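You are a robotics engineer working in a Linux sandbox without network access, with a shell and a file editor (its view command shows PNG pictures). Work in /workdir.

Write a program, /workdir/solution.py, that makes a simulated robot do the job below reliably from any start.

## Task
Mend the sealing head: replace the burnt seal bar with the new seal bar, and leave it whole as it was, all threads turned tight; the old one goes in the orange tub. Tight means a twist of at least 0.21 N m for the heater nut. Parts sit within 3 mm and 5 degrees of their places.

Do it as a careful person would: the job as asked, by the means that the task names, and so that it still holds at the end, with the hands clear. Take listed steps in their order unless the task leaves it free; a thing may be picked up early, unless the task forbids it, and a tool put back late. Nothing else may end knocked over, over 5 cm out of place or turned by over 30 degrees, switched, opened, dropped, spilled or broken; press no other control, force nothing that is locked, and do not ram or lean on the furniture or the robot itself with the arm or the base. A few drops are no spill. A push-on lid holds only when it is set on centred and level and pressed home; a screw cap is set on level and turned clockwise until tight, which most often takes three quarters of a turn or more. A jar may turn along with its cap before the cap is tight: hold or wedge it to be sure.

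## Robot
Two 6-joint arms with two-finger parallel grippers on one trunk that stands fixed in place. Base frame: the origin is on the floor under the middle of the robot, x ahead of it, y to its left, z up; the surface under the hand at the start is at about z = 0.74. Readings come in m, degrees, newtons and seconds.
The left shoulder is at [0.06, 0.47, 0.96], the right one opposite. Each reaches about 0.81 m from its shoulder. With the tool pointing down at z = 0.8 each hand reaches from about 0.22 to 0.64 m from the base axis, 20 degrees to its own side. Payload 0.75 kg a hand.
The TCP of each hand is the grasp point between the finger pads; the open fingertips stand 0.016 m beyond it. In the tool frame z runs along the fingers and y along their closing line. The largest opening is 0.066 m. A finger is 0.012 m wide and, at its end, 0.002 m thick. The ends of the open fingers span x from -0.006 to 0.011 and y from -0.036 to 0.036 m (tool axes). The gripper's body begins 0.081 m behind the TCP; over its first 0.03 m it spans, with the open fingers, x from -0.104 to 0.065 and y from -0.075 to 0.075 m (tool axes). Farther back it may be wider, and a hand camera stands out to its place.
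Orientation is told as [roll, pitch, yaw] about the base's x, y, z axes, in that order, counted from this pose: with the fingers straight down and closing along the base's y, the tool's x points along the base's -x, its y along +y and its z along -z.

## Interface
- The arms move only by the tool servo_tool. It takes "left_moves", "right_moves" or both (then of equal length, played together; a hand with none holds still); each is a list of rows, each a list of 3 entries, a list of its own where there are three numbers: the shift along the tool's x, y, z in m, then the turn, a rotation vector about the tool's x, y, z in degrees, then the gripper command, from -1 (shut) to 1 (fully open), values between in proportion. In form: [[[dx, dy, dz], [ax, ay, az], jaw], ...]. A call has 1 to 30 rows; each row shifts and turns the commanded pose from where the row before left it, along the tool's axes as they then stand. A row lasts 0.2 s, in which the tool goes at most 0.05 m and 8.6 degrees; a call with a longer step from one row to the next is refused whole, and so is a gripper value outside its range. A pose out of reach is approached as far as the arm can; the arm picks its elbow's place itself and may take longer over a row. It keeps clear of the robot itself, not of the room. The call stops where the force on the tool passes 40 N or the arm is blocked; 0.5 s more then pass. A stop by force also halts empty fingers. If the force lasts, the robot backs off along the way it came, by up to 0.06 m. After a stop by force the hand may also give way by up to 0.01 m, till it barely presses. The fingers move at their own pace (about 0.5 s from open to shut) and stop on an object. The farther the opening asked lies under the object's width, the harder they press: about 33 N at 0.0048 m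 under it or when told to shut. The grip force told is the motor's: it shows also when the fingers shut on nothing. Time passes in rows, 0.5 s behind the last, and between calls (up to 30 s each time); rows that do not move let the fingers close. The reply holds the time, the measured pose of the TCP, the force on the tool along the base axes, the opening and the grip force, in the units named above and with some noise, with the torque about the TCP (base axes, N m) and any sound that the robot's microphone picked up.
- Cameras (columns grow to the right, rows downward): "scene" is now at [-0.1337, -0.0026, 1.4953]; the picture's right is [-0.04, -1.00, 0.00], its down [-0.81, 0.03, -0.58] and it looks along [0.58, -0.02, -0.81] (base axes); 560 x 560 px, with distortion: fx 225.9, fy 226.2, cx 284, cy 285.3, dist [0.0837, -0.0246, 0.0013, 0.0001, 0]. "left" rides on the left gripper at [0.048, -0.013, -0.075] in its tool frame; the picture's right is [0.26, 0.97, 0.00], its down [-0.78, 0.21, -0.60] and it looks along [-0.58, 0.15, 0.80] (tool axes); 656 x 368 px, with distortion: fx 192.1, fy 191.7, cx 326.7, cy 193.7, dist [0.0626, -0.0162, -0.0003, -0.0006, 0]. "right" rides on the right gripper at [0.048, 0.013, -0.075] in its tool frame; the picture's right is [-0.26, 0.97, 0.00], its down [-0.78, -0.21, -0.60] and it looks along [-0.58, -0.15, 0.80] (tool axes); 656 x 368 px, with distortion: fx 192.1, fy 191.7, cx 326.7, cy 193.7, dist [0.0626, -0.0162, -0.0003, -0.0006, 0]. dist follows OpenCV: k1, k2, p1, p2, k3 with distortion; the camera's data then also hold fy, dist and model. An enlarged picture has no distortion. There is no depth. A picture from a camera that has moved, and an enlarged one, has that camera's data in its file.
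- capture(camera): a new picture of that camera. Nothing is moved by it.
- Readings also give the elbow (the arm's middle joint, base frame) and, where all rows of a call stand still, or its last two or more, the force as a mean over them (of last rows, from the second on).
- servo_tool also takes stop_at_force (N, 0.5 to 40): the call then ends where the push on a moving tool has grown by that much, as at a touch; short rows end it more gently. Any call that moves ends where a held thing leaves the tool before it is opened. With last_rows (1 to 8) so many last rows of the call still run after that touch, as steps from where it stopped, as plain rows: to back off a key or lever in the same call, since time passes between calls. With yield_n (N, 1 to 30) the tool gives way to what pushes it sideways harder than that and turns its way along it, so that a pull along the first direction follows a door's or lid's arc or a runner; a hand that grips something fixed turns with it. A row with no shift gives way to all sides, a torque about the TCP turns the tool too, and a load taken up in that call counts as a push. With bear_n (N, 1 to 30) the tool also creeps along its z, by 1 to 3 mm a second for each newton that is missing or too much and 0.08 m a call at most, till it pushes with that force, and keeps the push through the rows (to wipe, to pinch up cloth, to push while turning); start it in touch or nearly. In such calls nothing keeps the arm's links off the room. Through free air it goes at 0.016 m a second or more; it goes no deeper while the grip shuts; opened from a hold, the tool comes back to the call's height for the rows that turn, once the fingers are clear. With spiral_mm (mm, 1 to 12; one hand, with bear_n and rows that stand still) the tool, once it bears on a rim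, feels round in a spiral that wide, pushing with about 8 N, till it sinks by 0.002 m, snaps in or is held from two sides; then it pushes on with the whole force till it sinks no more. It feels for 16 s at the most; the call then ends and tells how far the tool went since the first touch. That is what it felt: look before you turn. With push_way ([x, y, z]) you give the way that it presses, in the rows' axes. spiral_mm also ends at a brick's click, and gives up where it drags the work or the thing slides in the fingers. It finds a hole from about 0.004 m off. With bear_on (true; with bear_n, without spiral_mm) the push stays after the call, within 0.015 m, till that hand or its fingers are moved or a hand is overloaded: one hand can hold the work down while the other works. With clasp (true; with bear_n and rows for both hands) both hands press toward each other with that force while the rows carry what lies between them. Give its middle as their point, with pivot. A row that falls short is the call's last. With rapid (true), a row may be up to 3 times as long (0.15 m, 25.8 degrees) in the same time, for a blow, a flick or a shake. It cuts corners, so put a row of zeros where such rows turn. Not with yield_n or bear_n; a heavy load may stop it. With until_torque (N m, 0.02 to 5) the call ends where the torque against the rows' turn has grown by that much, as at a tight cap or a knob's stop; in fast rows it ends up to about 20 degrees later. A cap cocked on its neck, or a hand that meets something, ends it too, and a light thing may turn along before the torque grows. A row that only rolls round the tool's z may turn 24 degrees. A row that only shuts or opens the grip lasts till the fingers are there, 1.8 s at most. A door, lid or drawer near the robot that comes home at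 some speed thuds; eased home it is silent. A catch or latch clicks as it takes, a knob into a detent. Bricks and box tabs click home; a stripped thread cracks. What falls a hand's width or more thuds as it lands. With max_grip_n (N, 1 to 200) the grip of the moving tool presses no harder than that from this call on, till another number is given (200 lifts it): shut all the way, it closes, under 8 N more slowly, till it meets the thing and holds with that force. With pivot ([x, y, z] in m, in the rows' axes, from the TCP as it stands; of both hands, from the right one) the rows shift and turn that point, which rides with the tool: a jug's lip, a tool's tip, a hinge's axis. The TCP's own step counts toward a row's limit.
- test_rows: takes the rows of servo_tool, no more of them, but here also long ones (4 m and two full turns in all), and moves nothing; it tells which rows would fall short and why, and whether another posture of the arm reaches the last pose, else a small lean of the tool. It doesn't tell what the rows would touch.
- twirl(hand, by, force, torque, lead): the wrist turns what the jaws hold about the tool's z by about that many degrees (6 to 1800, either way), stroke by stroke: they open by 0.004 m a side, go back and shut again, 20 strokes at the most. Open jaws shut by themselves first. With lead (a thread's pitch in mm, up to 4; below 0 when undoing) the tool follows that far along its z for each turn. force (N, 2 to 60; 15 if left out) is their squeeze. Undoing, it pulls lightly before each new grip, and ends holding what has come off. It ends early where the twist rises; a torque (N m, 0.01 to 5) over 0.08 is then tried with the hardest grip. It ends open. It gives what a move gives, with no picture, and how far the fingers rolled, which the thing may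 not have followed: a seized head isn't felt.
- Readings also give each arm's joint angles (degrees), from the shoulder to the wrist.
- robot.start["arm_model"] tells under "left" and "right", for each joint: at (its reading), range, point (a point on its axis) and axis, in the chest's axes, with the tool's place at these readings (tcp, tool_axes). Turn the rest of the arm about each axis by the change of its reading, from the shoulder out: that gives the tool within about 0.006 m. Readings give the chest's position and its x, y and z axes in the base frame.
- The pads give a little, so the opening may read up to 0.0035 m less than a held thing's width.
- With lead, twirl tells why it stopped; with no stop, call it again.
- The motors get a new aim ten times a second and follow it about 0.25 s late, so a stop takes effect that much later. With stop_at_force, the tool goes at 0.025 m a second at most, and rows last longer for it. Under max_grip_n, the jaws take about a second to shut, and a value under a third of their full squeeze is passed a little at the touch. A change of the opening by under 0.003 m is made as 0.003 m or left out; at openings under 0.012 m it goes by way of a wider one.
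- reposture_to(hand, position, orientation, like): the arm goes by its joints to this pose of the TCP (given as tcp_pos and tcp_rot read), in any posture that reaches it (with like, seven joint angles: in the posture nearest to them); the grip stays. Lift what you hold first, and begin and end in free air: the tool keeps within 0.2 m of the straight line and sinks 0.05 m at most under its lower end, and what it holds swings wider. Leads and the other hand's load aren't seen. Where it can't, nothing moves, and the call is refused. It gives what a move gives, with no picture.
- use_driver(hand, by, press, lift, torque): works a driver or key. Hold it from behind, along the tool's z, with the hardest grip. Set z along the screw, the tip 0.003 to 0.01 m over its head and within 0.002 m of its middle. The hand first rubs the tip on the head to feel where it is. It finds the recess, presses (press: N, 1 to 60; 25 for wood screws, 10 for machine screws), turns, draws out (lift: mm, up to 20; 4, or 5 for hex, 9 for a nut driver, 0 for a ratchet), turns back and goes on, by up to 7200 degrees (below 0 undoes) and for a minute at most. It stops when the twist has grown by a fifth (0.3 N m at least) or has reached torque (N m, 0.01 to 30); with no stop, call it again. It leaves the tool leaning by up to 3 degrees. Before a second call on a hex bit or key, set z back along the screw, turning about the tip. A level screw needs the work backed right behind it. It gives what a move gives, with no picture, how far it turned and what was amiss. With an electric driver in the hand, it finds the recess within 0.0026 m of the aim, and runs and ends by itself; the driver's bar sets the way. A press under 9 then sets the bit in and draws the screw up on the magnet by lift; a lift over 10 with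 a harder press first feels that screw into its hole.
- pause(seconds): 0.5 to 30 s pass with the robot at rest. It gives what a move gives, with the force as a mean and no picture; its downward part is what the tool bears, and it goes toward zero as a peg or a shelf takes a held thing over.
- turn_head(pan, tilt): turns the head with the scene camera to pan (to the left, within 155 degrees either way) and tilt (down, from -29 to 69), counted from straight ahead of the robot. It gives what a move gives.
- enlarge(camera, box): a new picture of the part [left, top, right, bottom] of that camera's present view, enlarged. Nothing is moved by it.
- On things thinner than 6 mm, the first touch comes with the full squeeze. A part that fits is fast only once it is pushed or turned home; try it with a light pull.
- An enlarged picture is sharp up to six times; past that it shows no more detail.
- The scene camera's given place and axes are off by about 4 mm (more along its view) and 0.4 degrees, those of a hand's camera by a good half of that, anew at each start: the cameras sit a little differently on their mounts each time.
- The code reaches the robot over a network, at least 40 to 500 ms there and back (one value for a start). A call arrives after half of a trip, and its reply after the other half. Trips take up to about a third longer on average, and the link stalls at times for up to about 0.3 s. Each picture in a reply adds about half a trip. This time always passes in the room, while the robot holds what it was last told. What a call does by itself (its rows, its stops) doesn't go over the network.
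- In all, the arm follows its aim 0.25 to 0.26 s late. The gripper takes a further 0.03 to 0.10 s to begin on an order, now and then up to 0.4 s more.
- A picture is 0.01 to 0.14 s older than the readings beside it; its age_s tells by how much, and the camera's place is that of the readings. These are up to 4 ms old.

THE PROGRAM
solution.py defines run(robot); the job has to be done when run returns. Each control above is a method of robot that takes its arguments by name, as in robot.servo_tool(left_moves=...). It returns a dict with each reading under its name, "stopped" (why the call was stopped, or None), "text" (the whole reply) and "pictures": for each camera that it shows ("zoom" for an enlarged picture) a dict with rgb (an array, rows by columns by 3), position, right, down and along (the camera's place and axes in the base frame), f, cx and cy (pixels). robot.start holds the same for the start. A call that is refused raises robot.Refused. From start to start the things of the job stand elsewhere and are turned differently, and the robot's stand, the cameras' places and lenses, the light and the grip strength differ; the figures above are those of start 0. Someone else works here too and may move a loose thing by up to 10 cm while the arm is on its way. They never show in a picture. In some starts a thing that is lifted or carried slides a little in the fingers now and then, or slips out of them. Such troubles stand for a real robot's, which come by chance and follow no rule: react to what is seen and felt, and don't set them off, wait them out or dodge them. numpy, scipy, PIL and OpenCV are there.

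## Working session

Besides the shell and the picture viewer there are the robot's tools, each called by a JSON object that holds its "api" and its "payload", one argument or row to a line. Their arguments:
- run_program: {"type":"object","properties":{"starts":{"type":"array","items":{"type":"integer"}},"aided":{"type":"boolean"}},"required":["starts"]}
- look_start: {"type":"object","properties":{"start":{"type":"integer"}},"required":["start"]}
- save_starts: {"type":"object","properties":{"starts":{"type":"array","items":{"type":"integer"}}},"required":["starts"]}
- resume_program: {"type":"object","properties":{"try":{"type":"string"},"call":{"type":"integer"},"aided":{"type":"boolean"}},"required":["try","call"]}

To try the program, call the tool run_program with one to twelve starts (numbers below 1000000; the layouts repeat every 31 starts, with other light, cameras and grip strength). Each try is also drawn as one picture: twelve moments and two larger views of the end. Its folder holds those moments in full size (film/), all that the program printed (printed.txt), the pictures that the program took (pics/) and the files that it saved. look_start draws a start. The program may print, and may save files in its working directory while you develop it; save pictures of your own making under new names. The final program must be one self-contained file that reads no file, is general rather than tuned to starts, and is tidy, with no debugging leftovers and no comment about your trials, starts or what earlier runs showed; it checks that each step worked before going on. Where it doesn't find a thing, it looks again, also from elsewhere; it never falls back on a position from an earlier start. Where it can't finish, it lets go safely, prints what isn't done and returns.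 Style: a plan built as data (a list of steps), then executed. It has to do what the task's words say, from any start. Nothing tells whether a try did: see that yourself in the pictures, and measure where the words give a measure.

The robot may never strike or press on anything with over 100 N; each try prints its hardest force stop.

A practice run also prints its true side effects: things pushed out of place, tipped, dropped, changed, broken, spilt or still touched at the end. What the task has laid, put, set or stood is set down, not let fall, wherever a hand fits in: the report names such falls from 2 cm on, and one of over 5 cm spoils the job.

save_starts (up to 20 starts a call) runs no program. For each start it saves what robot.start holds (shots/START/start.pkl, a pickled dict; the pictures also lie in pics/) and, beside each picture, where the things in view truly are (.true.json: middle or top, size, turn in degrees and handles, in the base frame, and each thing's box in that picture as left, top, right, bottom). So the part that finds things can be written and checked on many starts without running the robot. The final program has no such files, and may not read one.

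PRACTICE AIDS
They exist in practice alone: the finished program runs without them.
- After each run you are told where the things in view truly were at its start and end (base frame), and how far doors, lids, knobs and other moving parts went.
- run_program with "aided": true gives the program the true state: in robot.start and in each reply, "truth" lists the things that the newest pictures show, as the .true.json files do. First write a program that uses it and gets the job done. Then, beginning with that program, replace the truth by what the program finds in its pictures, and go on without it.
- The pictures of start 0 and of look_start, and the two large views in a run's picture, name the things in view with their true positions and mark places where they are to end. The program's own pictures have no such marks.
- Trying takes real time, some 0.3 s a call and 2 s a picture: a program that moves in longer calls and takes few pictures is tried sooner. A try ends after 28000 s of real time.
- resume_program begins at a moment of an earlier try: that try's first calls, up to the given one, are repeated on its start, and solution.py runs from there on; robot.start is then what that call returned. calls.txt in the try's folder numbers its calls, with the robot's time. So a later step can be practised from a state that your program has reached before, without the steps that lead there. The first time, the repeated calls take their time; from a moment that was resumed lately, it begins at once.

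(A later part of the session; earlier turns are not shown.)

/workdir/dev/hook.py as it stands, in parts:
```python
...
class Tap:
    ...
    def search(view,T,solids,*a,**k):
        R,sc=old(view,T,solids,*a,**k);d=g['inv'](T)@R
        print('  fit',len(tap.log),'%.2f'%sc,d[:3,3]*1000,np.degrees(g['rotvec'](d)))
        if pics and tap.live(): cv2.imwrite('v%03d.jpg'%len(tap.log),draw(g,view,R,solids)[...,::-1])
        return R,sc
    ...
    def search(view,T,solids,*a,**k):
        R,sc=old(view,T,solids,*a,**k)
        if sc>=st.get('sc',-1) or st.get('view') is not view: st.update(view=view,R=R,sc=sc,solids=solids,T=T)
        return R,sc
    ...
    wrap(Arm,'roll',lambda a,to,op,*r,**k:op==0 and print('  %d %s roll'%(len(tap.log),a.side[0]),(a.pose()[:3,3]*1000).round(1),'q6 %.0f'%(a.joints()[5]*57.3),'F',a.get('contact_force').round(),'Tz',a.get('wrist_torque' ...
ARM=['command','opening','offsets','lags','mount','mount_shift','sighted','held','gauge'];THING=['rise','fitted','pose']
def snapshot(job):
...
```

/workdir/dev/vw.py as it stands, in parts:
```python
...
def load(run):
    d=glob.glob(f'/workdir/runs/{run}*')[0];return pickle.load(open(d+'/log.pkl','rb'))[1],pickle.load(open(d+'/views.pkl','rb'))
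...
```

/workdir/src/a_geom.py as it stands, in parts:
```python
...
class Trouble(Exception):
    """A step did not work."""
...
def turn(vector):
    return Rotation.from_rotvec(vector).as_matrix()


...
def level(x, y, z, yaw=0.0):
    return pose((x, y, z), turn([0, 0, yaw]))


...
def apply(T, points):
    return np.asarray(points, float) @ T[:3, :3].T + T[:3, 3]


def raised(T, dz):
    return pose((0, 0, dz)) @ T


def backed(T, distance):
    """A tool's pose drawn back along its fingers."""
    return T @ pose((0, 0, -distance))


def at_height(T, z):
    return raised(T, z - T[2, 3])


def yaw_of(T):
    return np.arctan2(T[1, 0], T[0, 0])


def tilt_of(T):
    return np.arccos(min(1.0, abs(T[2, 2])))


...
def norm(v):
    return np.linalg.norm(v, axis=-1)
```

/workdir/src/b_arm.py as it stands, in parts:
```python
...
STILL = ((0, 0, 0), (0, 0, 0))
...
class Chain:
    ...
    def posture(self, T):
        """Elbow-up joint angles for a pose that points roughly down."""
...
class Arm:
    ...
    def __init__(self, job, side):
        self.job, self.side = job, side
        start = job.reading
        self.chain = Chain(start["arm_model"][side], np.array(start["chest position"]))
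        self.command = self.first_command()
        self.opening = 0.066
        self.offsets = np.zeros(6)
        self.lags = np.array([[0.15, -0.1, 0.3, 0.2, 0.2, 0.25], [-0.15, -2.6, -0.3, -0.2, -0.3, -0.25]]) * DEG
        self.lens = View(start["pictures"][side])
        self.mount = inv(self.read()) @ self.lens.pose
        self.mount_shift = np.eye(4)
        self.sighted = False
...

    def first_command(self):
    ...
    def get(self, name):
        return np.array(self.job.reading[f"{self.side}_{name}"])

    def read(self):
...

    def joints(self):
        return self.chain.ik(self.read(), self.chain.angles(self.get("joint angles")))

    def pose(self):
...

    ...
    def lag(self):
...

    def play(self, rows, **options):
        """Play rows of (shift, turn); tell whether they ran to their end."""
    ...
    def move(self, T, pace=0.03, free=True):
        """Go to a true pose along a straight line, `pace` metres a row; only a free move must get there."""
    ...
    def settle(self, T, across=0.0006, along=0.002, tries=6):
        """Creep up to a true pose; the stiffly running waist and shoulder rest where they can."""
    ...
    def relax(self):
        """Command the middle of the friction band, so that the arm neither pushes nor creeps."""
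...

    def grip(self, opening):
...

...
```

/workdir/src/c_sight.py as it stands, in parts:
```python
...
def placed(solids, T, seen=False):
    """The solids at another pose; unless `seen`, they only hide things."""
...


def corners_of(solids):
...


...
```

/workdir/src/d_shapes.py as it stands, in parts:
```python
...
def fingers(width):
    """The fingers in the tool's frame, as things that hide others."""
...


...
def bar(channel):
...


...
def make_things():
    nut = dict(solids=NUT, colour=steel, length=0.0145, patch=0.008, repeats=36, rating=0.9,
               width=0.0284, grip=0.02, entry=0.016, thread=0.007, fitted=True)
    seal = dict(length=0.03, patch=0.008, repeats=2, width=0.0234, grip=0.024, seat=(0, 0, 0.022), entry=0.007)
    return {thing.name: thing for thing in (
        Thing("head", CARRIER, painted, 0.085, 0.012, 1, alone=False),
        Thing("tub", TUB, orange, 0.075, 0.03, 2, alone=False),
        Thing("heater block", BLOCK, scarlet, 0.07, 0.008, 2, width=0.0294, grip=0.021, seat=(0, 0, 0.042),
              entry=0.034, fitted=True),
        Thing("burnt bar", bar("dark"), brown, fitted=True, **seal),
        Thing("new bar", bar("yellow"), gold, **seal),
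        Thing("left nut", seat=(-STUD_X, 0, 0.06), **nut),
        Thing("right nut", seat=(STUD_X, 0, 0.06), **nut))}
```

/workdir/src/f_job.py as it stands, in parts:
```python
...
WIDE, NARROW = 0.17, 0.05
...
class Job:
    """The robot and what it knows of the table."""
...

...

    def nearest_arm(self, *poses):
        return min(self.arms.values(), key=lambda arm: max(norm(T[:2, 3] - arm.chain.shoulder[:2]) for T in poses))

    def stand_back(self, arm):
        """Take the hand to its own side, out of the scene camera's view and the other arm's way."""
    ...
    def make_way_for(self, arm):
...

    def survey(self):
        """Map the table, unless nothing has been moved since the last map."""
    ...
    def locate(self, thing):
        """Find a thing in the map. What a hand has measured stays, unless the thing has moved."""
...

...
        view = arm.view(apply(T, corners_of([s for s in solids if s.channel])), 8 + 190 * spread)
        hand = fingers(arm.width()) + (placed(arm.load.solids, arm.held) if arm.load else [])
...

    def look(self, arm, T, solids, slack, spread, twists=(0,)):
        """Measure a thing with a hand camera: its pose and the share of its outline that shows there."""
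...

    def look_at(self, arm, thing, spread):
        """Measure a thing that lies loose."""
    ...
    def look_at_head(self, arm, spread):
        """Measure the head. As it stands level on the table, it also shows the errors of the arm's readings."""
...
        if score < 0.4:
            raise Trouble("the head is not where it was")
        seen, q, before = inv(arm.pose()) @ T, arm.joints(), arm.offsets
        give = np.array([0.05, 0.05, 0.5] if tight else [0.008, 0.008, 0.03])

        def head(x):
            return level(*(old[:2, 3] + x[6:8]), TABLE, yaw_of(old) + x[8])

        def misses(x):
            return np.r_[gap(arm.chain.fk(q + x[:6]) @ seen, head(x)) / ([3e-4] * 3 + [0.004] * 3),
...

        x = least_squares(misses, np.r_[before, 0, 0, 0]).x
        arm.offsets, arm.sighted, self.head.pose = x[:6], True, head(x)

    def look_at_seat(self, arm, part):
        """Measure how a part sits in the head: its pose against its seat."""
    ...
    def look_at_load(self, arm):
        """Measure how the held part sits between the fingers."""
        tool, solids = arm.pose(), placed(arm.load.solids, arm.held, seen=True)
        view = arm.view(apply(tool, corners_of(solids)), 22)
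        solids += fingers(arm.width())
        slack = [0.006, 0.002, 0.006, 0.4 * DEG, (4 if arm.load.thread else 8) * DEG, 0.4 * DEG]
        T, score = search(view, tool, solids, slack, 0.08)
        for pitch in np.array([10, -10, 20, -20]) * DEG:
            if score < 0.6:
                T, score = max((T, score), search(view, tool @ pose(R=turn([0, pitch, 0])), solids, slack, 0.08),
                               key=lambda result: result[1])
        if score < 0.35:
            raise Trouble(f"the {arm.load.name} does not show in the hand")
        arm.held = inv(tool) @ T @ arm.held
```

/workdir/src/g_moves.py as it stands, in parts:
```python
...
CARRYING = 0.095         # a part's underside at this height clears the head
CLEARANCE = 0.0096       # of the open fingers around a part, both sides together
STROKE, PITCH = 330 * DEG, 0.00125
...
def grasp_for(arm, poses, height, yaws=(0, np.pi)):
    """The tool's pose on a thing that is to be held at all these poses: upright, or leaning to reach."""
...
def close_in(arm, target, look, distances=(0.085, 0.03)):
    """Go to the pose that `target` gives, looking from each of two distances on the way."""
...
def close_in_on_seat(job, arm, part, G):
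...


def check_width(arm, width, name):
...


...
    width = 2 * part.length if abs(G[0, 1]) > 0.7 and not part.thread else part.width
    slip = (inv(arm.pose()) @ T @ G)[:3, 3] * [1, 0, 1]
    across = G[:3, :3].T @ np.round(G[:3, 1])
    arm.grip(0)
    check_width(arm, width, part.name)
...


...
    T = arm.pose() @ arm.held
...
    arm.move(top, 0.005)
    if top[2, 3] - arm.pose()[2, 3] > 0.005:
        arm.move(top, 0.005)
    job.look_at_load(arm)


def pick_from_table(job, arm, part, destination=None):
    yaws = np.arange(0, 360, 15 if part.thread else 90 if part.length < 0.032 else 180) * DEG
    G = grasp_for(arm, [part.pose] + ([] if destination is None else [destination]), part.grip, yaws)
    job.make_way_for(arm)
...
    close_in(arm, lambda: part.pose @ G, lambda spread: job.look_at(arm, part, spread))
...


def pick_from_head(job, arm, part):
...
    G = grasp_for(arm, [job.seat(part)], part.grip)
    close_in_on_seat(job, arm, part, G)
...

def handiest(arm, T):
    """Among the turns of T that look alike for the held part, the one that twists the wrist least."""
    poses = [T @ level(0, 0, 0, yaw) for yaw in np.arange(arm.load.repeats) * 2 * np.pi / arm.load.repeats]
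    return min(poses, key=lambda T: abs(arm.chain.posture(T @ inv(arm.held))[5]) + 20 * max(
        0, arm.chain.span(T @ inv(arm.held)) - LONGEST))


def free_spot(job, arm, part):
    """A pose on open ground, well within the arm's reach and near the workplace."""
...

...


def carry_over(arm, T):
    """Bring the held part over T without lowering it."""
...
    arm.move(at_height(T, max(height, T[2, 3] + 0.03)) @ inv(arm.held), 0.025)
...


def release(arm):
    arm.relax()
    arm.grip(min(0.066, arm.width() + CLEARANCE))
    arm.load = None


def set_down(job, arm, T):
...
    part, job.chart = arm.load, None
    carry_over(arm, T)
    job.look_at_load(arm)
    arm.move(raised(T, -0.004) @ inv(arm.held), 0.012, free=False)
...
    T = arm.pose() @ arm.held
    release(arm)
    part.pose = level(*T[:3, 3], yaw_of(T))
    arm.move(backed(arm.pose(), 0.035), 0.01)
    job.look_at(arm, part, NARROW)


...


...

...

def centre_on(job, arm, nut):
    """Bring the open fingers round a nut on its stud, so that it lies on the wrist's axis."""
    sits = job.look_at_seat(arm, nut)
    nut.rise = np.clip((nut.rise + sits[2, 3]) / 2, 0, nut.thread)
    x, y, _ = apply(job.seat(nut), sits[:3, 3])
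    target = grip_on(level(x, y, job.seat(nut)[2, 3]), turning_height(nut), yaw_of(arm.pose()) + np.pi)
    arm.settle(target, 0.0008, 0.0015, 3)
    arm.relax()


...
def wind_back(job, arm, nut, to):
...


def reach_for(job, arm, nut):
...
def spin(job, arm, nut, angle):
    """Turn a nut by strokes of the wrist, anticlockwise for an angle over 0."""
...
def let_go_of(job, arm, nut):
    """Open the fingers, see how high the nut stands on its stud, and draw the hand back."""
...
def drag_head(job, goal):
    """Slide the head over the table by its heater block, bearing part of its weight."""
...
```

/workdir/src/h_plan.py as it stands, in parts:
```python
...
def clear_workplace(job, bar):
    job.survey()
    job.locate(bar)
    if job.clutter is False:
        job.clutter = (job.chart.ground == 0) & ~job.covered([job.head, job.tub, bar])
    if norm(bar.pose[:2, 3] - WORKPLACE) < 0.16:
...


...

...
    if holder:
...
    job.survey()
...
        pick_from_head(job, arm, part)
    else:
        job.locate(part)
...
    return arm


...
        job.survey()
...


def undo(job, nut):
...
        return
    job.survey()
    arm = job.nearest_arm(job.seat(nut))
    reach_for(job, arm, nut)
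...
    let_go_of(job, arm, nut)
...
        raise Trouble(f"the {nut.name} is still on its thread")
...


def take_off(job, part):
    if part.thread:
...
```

```bash
cd /workdir && python3 dev/lay.py | cut -c1-170 | head -40; python3 - <<'E'
p='/workdir/src/f_job.py';s=open(p).read()
a=s.index('        tight, old = arm.sighted, self.head.pose');b=s.index('        if score < 0.4:\n            raise Trouble("the head is not where it was")')
s=s[:a]+'''        old, tight = self.head.pose, arm.sighted
        view, solids = self.picture(arm, old, self.solids(self.head), spread)
        T, score = search(view, old, solids, [0.02, 0.02, 0.006, 2 * DEG, 2 * DEG, 10 * DEG], spread, SMALL_TWISTS)
        if score < 0.6 or not tight:
            other, better = search(view, old, solids, [0.03, 0.03, 0.015, 6 * DEG, 6 * DEG, 15 * DEG], WIDE,
                                   2 * SMALL_TWISTS)
            if better > score + 0.1 * tight - 0.05:
                T, score, tight = other, better, False
'''+s[b:]
s=s.replace('''    def look(self, arm, T, solids, slack, spread, twists=(0,)):
        """Measure a thing with a hand camera: its pose and the share of its outline that shows there."""
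        view = arm.view(apply(T, corners_of([s for s in solids if s.channel])), 8 + 190 * spread)
        hand = fingers(arm.width()) + (placed(arm.load.solids, arm.held) if arm.load else [])
        return search(view, T, solids + placed(hand, inv(T) @ arm.pose()), slack, spread, twists)
''','''    def picture(self, arm, T, solids, spread):
        """A hand camera's view of the solids at T, and these solids with what the hand hides of them."""
        view = arm.view(apply(T, corners_of([s for s in solids if s.channel])), 8 + 190 * spread)
        hand = fingers(arm.width()) + (placed(arm.load.solids, arm.held) if arm.load else [])
        return view, solids + placed(hand, inv(T) @ arm.pose())

    def look(self, arm, T, solids, slack, spread, twists=(0,)):
        """Measure a thing with a hand camera: its pose and the share of its outline that shows there."""
        view, solids = self.picture(arm, T, solids, spread)
        return search(view, T, solids, slack, spread, twists)
''')
s=s.replace('''(x[:6] - before) / ((0.5 if tight else 2.5) * DEG), x[6:] / give]''','''(x[:6] - before) / ((0.5 if tight else 2.5) * DEG), x[:6] / (3 * DEG), x[6:] / give]''')
s=s.replace("(2 if arm.load.thread else 8) * DEG","(4 if arm.load.thread else 8) * DEG")
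s=s.replace('''    def nearest_arm(self, *poses):''','''    def holder(self, part):
        return next((arm for arm in self.arms.values() if arm.load is part), None)

    def nearest_arm(self, *poses):''')
open(p,'w').write(s)

p='/workdir/src/d_shapes.py';s=open(p).read()
s=s.replace('width=0.0284, grip=0.022,','width=0.0284, grip=0.02,')
open(p,'w').write(s)

p='/workdir/src/g_moves.py';s=open(p).read()
a=s.index('def lift(');b=s.index('def handiest(')
s=s[:a]+'''def take_hold(arm, part, G, T):
    """Shut the fingers on the part that lies at T, with the grasp G."""
    width = 2 * part.length if abs(G[0, 1]) > 0.7 and not part.thread else part.width
    slip = (inv(arm.pose()) @ T @ G)[:3, 3] * [1, 0, 1]
    across = G[:3, :3].T @ np.round(G[:3, 1])
    arm.grip(0)
    check_width(arm, width, part.name)
    arm.held = pose(slip, turn(np.cross(across, [0, 1, 0]))) @ inv(G)


def lift(job, arm, part):
    """Raise the gripped part, high enough to pass the head if that is near, and see how it sits in the hand."""
    arm.load, arm.gauge, part.fitted, part.pose = part, arm.width(), False, None
    T = arm.pose() @ arm.held
    height = TABLE + (CARRYING if norm(T[:2, 3] - job.head.pose[:2, 3]) < 0.3 else 0.04)
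    top = raised(arm.pose(), height - T[2, 3])
    arm.move(top, 0.005)
    if top[2, 3] - arm.pose()[2, 3] > 0.005:
        arm.move(top, 0.005)
    job.look_at_load(arm)


def pick_from_table(job, arm, part, destination=None):
    yaws = np.arange(0, 360, 15 if part.thread else 90 if part.length < 0.032 else 180) * DEG
    G = grasp_for(arm, [part.pose] + ([] if destination is None else [destination]), part.grip, yaws)
    job.make_way_for(arm)
    arm.opening = 0.066 if abs(G[0, 1]) > 0.7 and not part.thread else part.width + 0.02
    close_in(arm, lambda: part.pose @ G, lambda spread: job.look_at(arm, part, spread))
    take_hold(arm, part, G, part.pose)
    lift(job, arm, part)


def pick_from_head(job, arm, part):
    """Take a part out of the head, if a light pull shows it to be free."""
    G = grasp_for(arm, [job.seat(part)], part.grip)
    close_in_on_seat(job, arm, part, G)
    take_hold(arm, part, G, raised(job.seat(part), part.rise))
    start = arm.pose()
    arm.move(raised(start, 0.016), 0.004, free=False)
    if arm.pose()[2, 3] < start[2, 3] + 0.006:
        part.rise /= 2
        raise Trouble(f"the {part.name} is stuck in the head")
    part.rise = 0.0
    lift(job, arm, part)


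'''+s[b:]
a=s.index('def carry_over(');b=s.index('def centre_on(')
s=s[:a]+'''def check_load(arm):
    check_width(arm, arm.gauge, arm.load.name)


def carry_over(arm, T):
    """Bring the held part over T without lowering it."""
    height = (arm.pose() @ arm.held)[2, 3]
    arm.move(at_height(T, max(height, T[2, 3] + 0.03)) @ inv(arm.held), 0.025)
    check_load(arm)


def release(arm):
    arm.relax()
    arm.grip(min(0.066, arm.width() + CLEARANCE))
    arm.load = None


def set_down(job, arm, T):
    """Stand the held part at T, and see that it stays there."""
    part, job.chart = arm.load, None
    carry_over(arm, T)
    job.look_at_load(arm)
    arm.move(raised(T, -0.004) @ inv(arm.held), 0.012, free=False)
    check_load(arm)
    T = arm.pose() @ arm.held
    release(arm)
    part.pose = level(*T[:3, 3], yaw_of(T))
    arm.move(backed(arm.pose(), 0.035), 0.01)
    job.look_at(arm, part, NARROW)


def sits_square(arm):
    """Whether the held part is fit to be put into the head."""
    return (tilt_of(arm.held) < 6 * DEG and abs(arm.held[0, 3]) < 0.005
            and abs(arm.held[2, 3] - arm.load.grip) < 0.0065 and abs(arm.gauge - arm.load.width) < 0.003)


def way_in(job, arm):
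    """The turn of the held part in its seat.

    A nut tips easily about the fingers' closing line. That line is laid along the arm, the way
    that the hand is pushed when it meets something.
    """
    part, seat = arm.load, job.seat(arm.load)
    if not part.thread:
        return inv(seat) @ handiest(arm, seat)

    def cost(twist):
        tool = seat @ twist @ inv(arm.held)
        return abs(np.cos(arm.chain.posture(tool)[5])) - tool[:2, 0] @ (seat - job.head.pose)[:2, 3]

    return min((level(0, 0, 0, yaw) for yaw in np.arange(0, 360, 10) * DEG), key=cost)


def insert(job, arm):
    """Lower the held part into its place in the head, and let it go once it is seen to be there."""
    part, twist = arm.load, way_in(job, arm)

    def tool(height, aside=(0, 0)):
        return job.seat(part) @ twist @ pose((*aside, height)) @ inv(arm.held)

    def height():
        return (arm.pose() @ arm.held)[2, 3] - job.seat(part)[2, 3]

    def look():
        job.look_at_load(arm)
        job.look_at_head(arm, NARROW)

    carry_over(arm, job.seat(part) @ twist)
    job.look_at_head(arm, WIDE)
    for aside in 0.001 * np.array([(0, 0), (0, 0), (1, 0), (-1, 0), (0, 1), (0, -1)]):
        arm.move(tool(part.entry + 0.008), 0.01)
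        look()
        if not sits_square(arm):
            break
        arm.settle(tool(part.entry + 0.005, aside), 0.0005)
        arm.move(tool(part.entry - 0.007, aside), 0.003, free=False)
        if height() < part.entry - 0.0035:
            arm.move(tool(part.thread - 0.003), 0.004, free=False)
        arm.relax()
        look()
        if height() < part.thread + 0.0035:
            release(arm)
            part.fitted, part.rise, job.chart = True, part.thread, None
            return arm.move(backed(arm.pose(), 0.03), 0.008)
        arm.move(raised(arm.pose(), part.entry + 0.006 - height()), 0.004)
    raise Trouble(f"the {part.name} does not go in")


'''+s[b:]
open(p,'w').write(s)

p='/workdir/src/b_arm.py';s=open(p).read()
s=s.replace("        self.load, self.held = None, None\n","        self.load, self.held, self.gauge = None, None, 0.0\n")
open(p,'w').write(s)
p='/workdir/dev/hook.py';s=open(p).read()
s=s.replace("'sighted','held']","'sighted','held','gauge']")
open(p,'w').write(s)

p='/workdir/src/h_plan.py';s=open(p).read()
a=s.index('def undo(')
s=s[:a]+'''def fetch(job, part, arm=None):
    """Get a part into a hand, from wherever it is now; return that arm."""
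    holder = job.holder(part)
    if holder:
        job.look_at_load(holder)
        return holder
    job.survey()
    if part.fitted:
        arm = arm or job.nearest_arm(job.seat(part))
        pick_from_head(job, arm, part)
    else:
        job.locate(part)
        arm = arm or job.nearest_arm(part.pose)
        pick_from_table(job, arm, part)
    return arm


def lay_aside(job, arm):
    if job.chart is None:
        job.survey()
    set_down(job, arm, free_spot(job, arm, arm.load))


def undo(job, nut):
    if not nut.fitted or nut.rise > nut.thread - 0.002:
        return
    job.survey()
    arm = job.nearest_arm(job.seat(nut))
    reach_for(job, arm, nut)
    spin(job, arm, nut, 2 * np.pi * ((nut.thread - nut.rise) / PITCH + 1.5))
    let_go_of(job, arm, nut)
    if nut.rise < nut.thread - 0.003:
        raise Trouble(f"the {nut.name} is still on its thread")
    nut.rise = nut.thread


def take_off(job, part):
    if part.thread:
        undo(job, part)
    if part.fitted or job.holder(part):
        lay_aside(job, fetch(job, part, None if part.thread else job.arms["right"]))
    else:
        job.survey()
        job.locate(part)


def scrap(job, part):
    job.survey()
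    arm = fetch(job, part, job.nearest_arm(job.tub.pose) if part.fitted else None)
    carry_over(arm, handiest(arm, job.tub.pose))
    job.look_at(arm, job.tub, WIDE)
    set_down(job, arm, handiest(arm, at_height(job.tub.pose, TABLE + 0.003)))


def put_on(job, part):
    arm = fetch(job, part)
    for _ in range(2):
        if not sits_square(arm):
            lay_aside(job, arm)
            arm = fetch(job, part)
    insert(job, arm)
    job.look_at_seat(arm, part)


def run_down(job, nut):
    arm = job.nearest_arm(job.seat(nut))
    reach_for(job, arm, nut)
    spin(job, arm, nut, -1950 * DEG)
    let_go_of(job, arm, nut)


def tighten(job, nut):
    arm = job.nearest_arm(job.seat(nut))
    reach_for(job, arm, nut)
    for stroke in range(3):
        wind_back(job, arm, nut, 160 * DEG)
        arm.grip(0)
        while arm.joints()[5] > -150 * DEG and abs(arm.get("wrist_torque")[2]) < 0.36:
            arm.play([((0, 0, 0), (0, 0, (8 if abs(arm.get("wrist_torque")[2]) < 0.13 else 3) * DEG)), STILL, STILL])
            print(arm.get("wrist_torque")[2], "%.1f %.1f" % (arm.joints()[5] / DEG, arm.lag()[5] / DEG), job.reading.get("sound"),
                  [(t["yaw"], t["tilt"]) for t in job.reading.get("truth", []) if t["name"][:4] == "head" or t["name"][:4] == "heat"])
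        if abs(arm.get("wrist_torque")[2]) >= 0.36:
            break
    let_go_of(job, arm, nut)


def push_back(job):
    job.survey()
    if job.home is not None:
        drag_head(job, job.home)
    job.survey()


PLAN = [
    ("measure the hand cameras", measure_cameras),
    ("clear the workplace", clear_workplace, "new bar"),
    ("draw the head between the arms", draw_near),
    ("undo the left nut", undo, "left nut"),
    ("take off the left nut", take_off, "left nut"),
    ("undo the right nut", undo, "right nut"),
    ("take off the right nut", take_off, "right nut"),
    ("lift off the heater block", take_off, "heater block"),
    ("put the burnt bar in the tub", scrap, "burnt bar"),
    ("lay in the new bar", put_on, "new bar"),
    ("set the heater block back", put_on, "heater block"),
    ("set the right nut on its stud", put_on, "right nut"),
    ("run the right nut down", run_down, "right nut"),
    ("set the left nut on its stud", put_on, "left nut"),
    ("run the left nut down", run_down, "left nut"),
    ("tighten the left nut", tighten, "left nut"),
    ("tighten the right nut", tighten, "right nut"),
    ("tighten the left nut", tighten, "left nut"),
    ("push the head back to its place", push_back),
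]


def recover(job):
    """After a trouble: note what has slipped out, let go of what was only gripped, and get the hands clear."""
    job.chart = None
    for arm in job.arms.values():
        if arm.load and abs(arm.width() - arm.gauge) > 0.003:
            arm.load = None
        if not arm.load and arm.opening == 0:
            release(arm)
        job.stand_back(arm)


def attempt(job, action, things):
    for count in range(4):
        try:
            if count:
                recover(job)
            action(job, *things)
            return True
        except (Trouble, job.robot.Refused) as trouble:
            print(f"  trouble: {trouble}")
    return False


def run(robot):
    job = Job(robot)
    for words, action, *names in PLAN:
        print(words)
        if not attempt(job, action, [job.things[name] for name in names]):
            return print("not done")
'''
s=s.replace('''        arm = job.nearest_arm(bar.pose)
        pick_from_table(job, arm, bar)
        set_down(job, arm, free_spot(job, arm, bar))
''','''        lay_aside(job, fetch(job, bar))
''')
open(p,'w').write(s)
E
python3 dev/mk.py 025 12
```

```text
 0 H  0.44  0.09 -135 L 0.55 0.55 R 0.73 0.62 | bar  0.37  0.33   -7 z0.758 t0 L0.34 R0.86 | tub  0.47 -0.19  -61 R0.49 | lf  0.72  0.08  -84 | kit  0.40  0.38  -83 [0.06
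 1 H  0.40  0.03  -50 L 0.50 0.61 R 0.62 0.59 | bar  0.34  0.33  146 z0.754 t26 L0.31 R0.85 | tub  0.46 -0.21  -94 R0.48 | lf - | kit - [0.06 0.47]
 2 H  0.50  0.13  -20 L 0.51 0.61 R 0.73 0.76 | bar  0.43  0.38   81 z0.758 t0 L0.38 R0.93 | tub  0.45 -0.19 -102 R0.48 | lf - | kit  0.46  0.42 -100 [0.06 0.47]
 3 H  0.38  0.09  -38 L 0.44 0.55 R 0.65 0.64 | bar  0.40  0.29 -113 z0.758 t0 L0.38 R0.83 | tub  0.39 -0.21  -94 R0.42 | lf  0.70  0.06  -78 | kit  0.37  0.39  -95 [0.06
 4 H  0.38  0.04 -114 L 0.51 0.56 R 0.65 0.55 | bar  0.29  0.31   39 z0.758 t0 L0.28 R0.81 | tub  0.40 -0.24  -87 R0.41 | lf  0.68  0.05  -95 | kit  0.41  0.38  -87 [0.06
 5 H  0.33 -0.09 -105 L 0.59 0.67 R 0.52 0.42 | bar  0.46  0.20  -35 z0.758 t0 L0.48 R0.78 | tub  0.34 -0.30 -101 R0.33 | lf  0.69  0.06  -90 | kit  0.37  0.33  -86 [0.06
 6 H  0.45 -0.09 -100 L 0.64 0.72 R 0.59 0.50 | bar  0.31  0.14 -101 z0.756 t11 L0.42 R0.66 | tub  0.41 -0.32  -66 R0.38 | lf  0.72  0.00  -98 | kit  0.40  0.29  -90 [0.0
 7 H  0.39 -0.02  -82 L 0.54 0.64 R 0.60 0.52 | bar  0.47  0.21   62 z0.758 t0 L0.49 R0.79 | tub  0.45 -0.34  -96 R0.41 | lf - | kit  0.49  0.30  -86 [0.06 0.47]
 8 H  0.35 -0.04  -70 L 0.54 0.64 R 0.55 0.49 | bar  0.36  0.27  -49 z0.758 t0 L0.36 R0.80 | tub  0.42 -0.30  -55 R0.40 | lf  0.72 -0.03  -88 | kit  0.43  0.27  -85 [0.06
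 9 H  0.41 -0.07  -40 L 0.59 0.69 R 0.54 0.54 | bar  0.45  0.12   24 z0.750 t0 L0.52 R0.71 | tub  0.35 -0.32  -67 R0.33 | lf - | kit  0.34  0.31  -88 [0.06 0.47]
10 H  0.48  0.06  -90 L 0.55 0.63 R 0.72 0.64 | bar  0.34  0.37 -130 z0.758 t0 L0.30 R0.89 | tub  0.48 -0.23  -99 R0.48 | lf - | kit  0.44  0.38  -95 [0.06 0.47]
11 H  0.52  0.13  -53 L 0.52 0.62 R 0.77 0.74 | bar  0.38  0.20   60 z0.750 t0 L0.42 R0.74 | tub  0.45 -0.23 -113 R0.46 | lf - | kit  0.46  0.39  -93 [0.06 0.47]
12 H  0.47  0.07  -70 L 0.52 0.62 R 0.71 0.65 | bar  0.33  0.23  -39 z0.750 t0 L0.36 R0.75 | tub  0.47 -0.24 -108 R0.47 | lf - | kit  0.51  0.33  -90 [0.06 0.47]
13 H  0.38 -0.02  -96 L 0.54 0.63 R 0.60 0.50 | bar  0.48  0.22    2 z0.758 t0 L0.49 R0.80 | tub  0.41 -0.32  -94 R0.39 | lf - | kit  0.44  0.28  -80 [0.06 0.47]
14 H  0.44 -0.10 -121 L 0.66 0.71 R 0.58 0.48 | bar  0.44  0.16  -51 z0.758 t0 L0.49 R0.74 | tub  0.39 -0.32 -116 R0.36 | lf  0.66  0.00  -86 | kit  0.40  0.28  -91 [0.06
15 H  0.34 -0.02  -90 L 0.52 0.62 R 0.58 0.49 | bar  0.33  0.24   30 z0.758 t0 L0.36 R0.76 | tub  0.43 -0.29  -56 R0.41 | lf - | kit  0.43  0.32  -88 [0.06 0.47]
16 H  0.45  0.04  -59 L 0.52 0.63 R 0.67 0.63 | bar  0.31  0.20  144 z0.750 t0 L0.37 R0.71 | tub  0.39 -0.22 -114 R0.42 | lf - | kit  0.44  0.45  -82 [0.06 0.47]
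17 H  0.35 -0.09  -57 L 0.57 0.68 R 0.50 0.46 | bar  0.54  0.02  175 z0.750 t0 L0.66 R0.68 | tub  0.47 -0.32 -111 R0.44 | lf  0.74 -0.03  -97 | kit  0.41  0.25  -87 [0.06
18 H  0.43 -0.08 -122 L 0.64 0.68 R 0.60 0.49 | bar  0.31  0.22 -110 z0.758 t0 L0.35 R0.73 | tub  0.42 -0.32  -62 R0.39 | lf  0.74 -0.06  -75 | kit  0.43  0.28  -98 [0.06
19 H  0.40 -0.08  -72 L 0.60 0.70 R 0.54 0.49 | bar  0.52  0.10    4 z0.750 t0 L0.59 R0.73 | tub  0.39 -0.33  -68 R0.36 | lf  0.69 -0.05  -94 | kit  0.39  0.29  -93 [0.06
20 H  0.33  0.10 -113 L 0.44 0.49 R 0.68 0.58 | bar  0.34  0.30  -87 z0.758 t0 L0.32 R0.82 | tub  0.36 -0.22  -90 R0.39 | lf  0.67  0.09  -91 | kit  0.37  0.39  -96 [0.06
21 H  0.38 -0.12 -158 L 0.68 0.67 R 0.52 0.43 | bar  0.30  0.24   43 z0.758 t0 L0.33 R0.75 | tub  0.44 -0.32  -80 R0.41 | lf  0.72 -0.04  -98 | kit  0.41  0.29  -92 [0.06
22 H  0.47  0.11 -101 L 0.52 0.57 R 0.76 0.67 | bar  0.32  0.45 -143 z0.758 t0 L0.26 R0.96 | tub  0.41 -0.16  -72 R0.47 | lf - | kit  0.38  0.42  -94 [0.06 0.47]
23 H  0.43 -0.12  -83 L 0.65 0.75 R 0.54 0.48 | bar  0.46  0.20   10 z0.758 t0 L0.48 R0.78 | tub  0.47 -0.31  -94 R0.44 | lf - | kit  0.50  0.30  -96 [0.06 0.47]
24 H  0.36 -0.06 -116 L 0.58 0.64 R 0.56 0.46 | bar  0.42  0.20   20 z0.758 t0 L0.45 R0.77 | tub  0.36 -0.30  -83 R0.35 | lf  0.69  0.00  -92 | kit  0.39  0.28 -101 [0.06
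25 H  0.42 -0.08  -77 L 0.61 0.71 R 0.56 0.50 | bar  0.36  0.18 -144 z0.757 t15 L0.41 R0.72 | tub  0.47 -0.28  -80 R0.45 | lf - | kit  0.50  0.30  -92 [0.06 0.47]
26 H  0.38 -0.00 -115 L 0.54 0.60 R 0.62 0.51 | bar  0.50  0.11  114 z0.750 t0 L0.57 R0.73 | tub  0.34 -0.25  -64 R0.36 | lf  0.68  0.03  -82 | kit  0.39  0.34  -91 [0.06
27 H  0.45  0.06  -71 L 0.52 0.61 R 0.69 0.63 | bar  0.62  0.10 -148 z0.750 t0 L0.67 R0.80 | tub  0.51 -0.22 -106 R0.52 | lf - | kit - [0.06 0.47]
28 H  0.52 -0.12 -128 L 0.74 0.77 R 0.62 0.52 | bar  0.56  0.13   34 z0.750 t0 L0.61 R0.78 | tub  0.45 -0.33  -90 R0.42 | lf  0.74 -0.01  -90 | kit  0.47  0.30  -80 [0.06
29 H  0.46  0.08 -156 L 0.58 0.54 R 0.73 0.63 | bar  0.61  0.18   37 z0.756 t13 L0.62 R0.85 | tub  0.53 -0.28  -91 R0.50 | lf - | kit - [0.06 0.47]
30 H  0.40 -0.11 -115 L 0.64 0.70 R 0.55 0.45 | bar  0.43  0.09 -101 z0.750 t0 L0.53 R0.67 | tub  0.38 -0.30  -90 R0.36 | lf  0.67 -0.04  -73 | kit  0.36  0.29  -92 [0.06
resume 025_start0 call 298
```

{"api": "resume_program", "payload": {
  "try": "025_start0",
  "call": 298,
  "aided": true
}}

```text
start 0: the program ran to its end; ended at 1164 s after 368 calls; force stops 0; side effects: none; picture: runs/027_start0/film.png
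truly, at the start (base frame, m): head carrier middle [0.444, 0.085, 0.778], turned -135.0 degrees; new seal bar middle [0.374, 0.334, 0.758], turned -7.0 degrees; heater block middle [0.444, 0.085, 0.795], turned -135.0 degrees; heater nut middle [0.482, 0.123, 0.809], turned -135.0 degrees; heater nut middle [0.405, 0.047, 0.809], turned -135.0 degrees; burnt seal bar middle [0.444, 0.085, 0.772], turned -135.0 degrees; orange tub top [0.469, -0.193, 0.743], turned -61.0 degrees; orange tub middle [0.469, -0.193, 0.757], turned -61.0 degrees; repair kit board middle [0.397, 0.381, 0.744], turned -83.0 degrees; leaflet middle [0.72, 0.081, 0.873], turned -84.0 degrees
truly, at the end (base frame, m): head carrier middle [0.458, 0.091, 0.778], turned -137.0 degrees; heater block middle [0.458, 0.091, 0.795], turned -136.0 degrees; heater nut middle [0.497, 0.128, 0.809], turned 72.0 degrees; heater nut middle [0.419, 0.054, 0.809], turned 69.0 degrees; burnt seal bar middle [0.467, -0.192, 0.754], turned -61.0 degrees; orange tub top [0.469, -0.193, 0.743], turned -61.0 degrees; repair kit board middle [0.397, 0.381, 0.744], turned -83.0 degrees; orange tub middle [0.469, -0.193, 0.757], turned -61.0 degrees
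v [313. -43. 872.] e [ 0.3  0.5  1.6  0.1 -0.   0. ] F [-1. -0. -4.] w 0.0383
  613 r mv [ 282. -438.  949.] e [ 2.3  2.1 -0.6  0.3 -0.2  0.4] F [ 6.  1. -0.] w 0.0383
  614 l mv [396.  30. 892.] e [ 0.7  1.3 -3.5  0.3  0.4  0.2] F [-8. 10. -2.] w 0.0383
  615 see head 0.74 [-0.9  7.   0. ] [0.2 0.6 1.2]
  616 l mv [397.  24. 856.] e [ 0.2 -0.3  0.6 -0.   0.1 -0. ] F [ 2. -2.  2.] w 0.0383
  617 see head 0.73 [ 0.3  0.4 -0.2] [0.6 0.3 0.2]
  618 l mv [393.  24. 826.] e [-0.1 -1.1  0.6  0.  -0.1 -0. ] F [ 2. -1.  4.] w 0.0383
  621 l st [393.  25. 826.] e [ 0.1 -0.3  0.7  0.5 -0.1 -0.1] F [-6.  9.  1.] w 0.0383
  624 see head 0.62 [-2.6 -0.8  0.5] [-0.7 -0.4 -0.1]
  625 seat left nut rise 1.0 0.70 [-0.3 -0.  -0.3] [-0.1  0.  -0. ]
      in hand [-1.  -0.9 24. ]
  626 l st [398.  25. 825.] e [ 0.4 -0.6  0.2 -0.3 -0.1 -0.2] F [ 2. -3. -1.] w 0.0383
0.35 152.4 -1.8 None [(-138.0, 0), (-138.0, 0), (68.0, 0), (68.0, 0)]
0.29 148.9 -1.3 None [(-138.0, 0), (-138.0, 0), (68.0, 0), (68.0, 0)]
0.3 146.1 -1.5 None [(-138.0, 0), (-138.0, 0), (68.0, 0), (68.0, 0)]
0.25 143.2 -1.7 None [(-138.0, 0), (-138.0, 0), (68.0, 0), (68.0, 0)]
0.34 140.2 -1.6 None [(-138.0, 0), (-138.0, 0), (67.0, 0), (68.0, 0)]
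0.4 137.5 -1.9 None [(-138.0, 0), (-138.0, 0), (67.0, 0), (68.0, 0)]
  637 see head 0.71 [-0.6  0.5 -0.4] [ 0.   0.1 -0. ]
  638 seat left nut rise 0.9 0.77 [-0.1 -0.4 -0.4] [ 0.  0. -0.]
      in hand [-2.4 -0.2 26.6]
  639 l mv [397.  23. 851.] e [-0.2 -0.5 -1.3  0.2  0.1  0. ] F [ 1.  0. -4.] w 0.038
push the head back to its place
 [step 18 call 639 t 1114.4]
  640 l mv [397.  23. 870.] e [ 0.2 -0.7 -0.4 -0.   0.  -0.1] F [ 0. -0. -3.] w 0.038
  641 l mv [276. 438. 949.] e [-4.  -2.  -0.9 -0.2 -0.5  0.3] F [ 5. -2. -0.] w 0.038
  645 l mv [360.  -9. 890.] e [ 2.3  1.5 -2.4 -0.2 -0.2 -0.1] F [-7. 12. -2.] w 0.038
  646 see head 0.74 [2.7 0.8 0. ] [0.7 0.3 0.3]
  647 l mv [354. -13. 842.] e [ 1.9 -1.2  0.3  0.   0.  -0.1] F [ 1. -1.  3.] w 0.038
  648 see head 0.79 [0.2 0.4 0.1] [ 0.1 -0.2 -0.1]
  649 l mv [352. -11. 805.] e [-0.4 -0.7 -0.2 -0.1 -0.2  0.3] F [ 1. -1.  2.] w 0.038
  649 l st [352. -11. 805.] e [-0.4 -0.7 -0.2 -0.1 -0.2  0.3] F [ 1. -1.  2.] w 0.038
  660 l mv [458.  84. 851.] e [-1.2 -0.4 -3.3  0.   0.1 -0.2] F [ 0. -1. -4.] w 0.0396
  661 see head 0.79 [1.4 1.4 0. ] [-0.2 -0.1  0.1]
  662 l mv [459.  83. 868.] e [ 0.4 -0.1 -2.3  0.1  0.1  0.1] F [ 1. -1. -4.] w 0.0396
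  663 l mv [278. 438. 950.] e [-2.2 -2.5 -0.  -0.2 -0.1 -0.3] F [ 6. -2. -1.] w 0.0396
```

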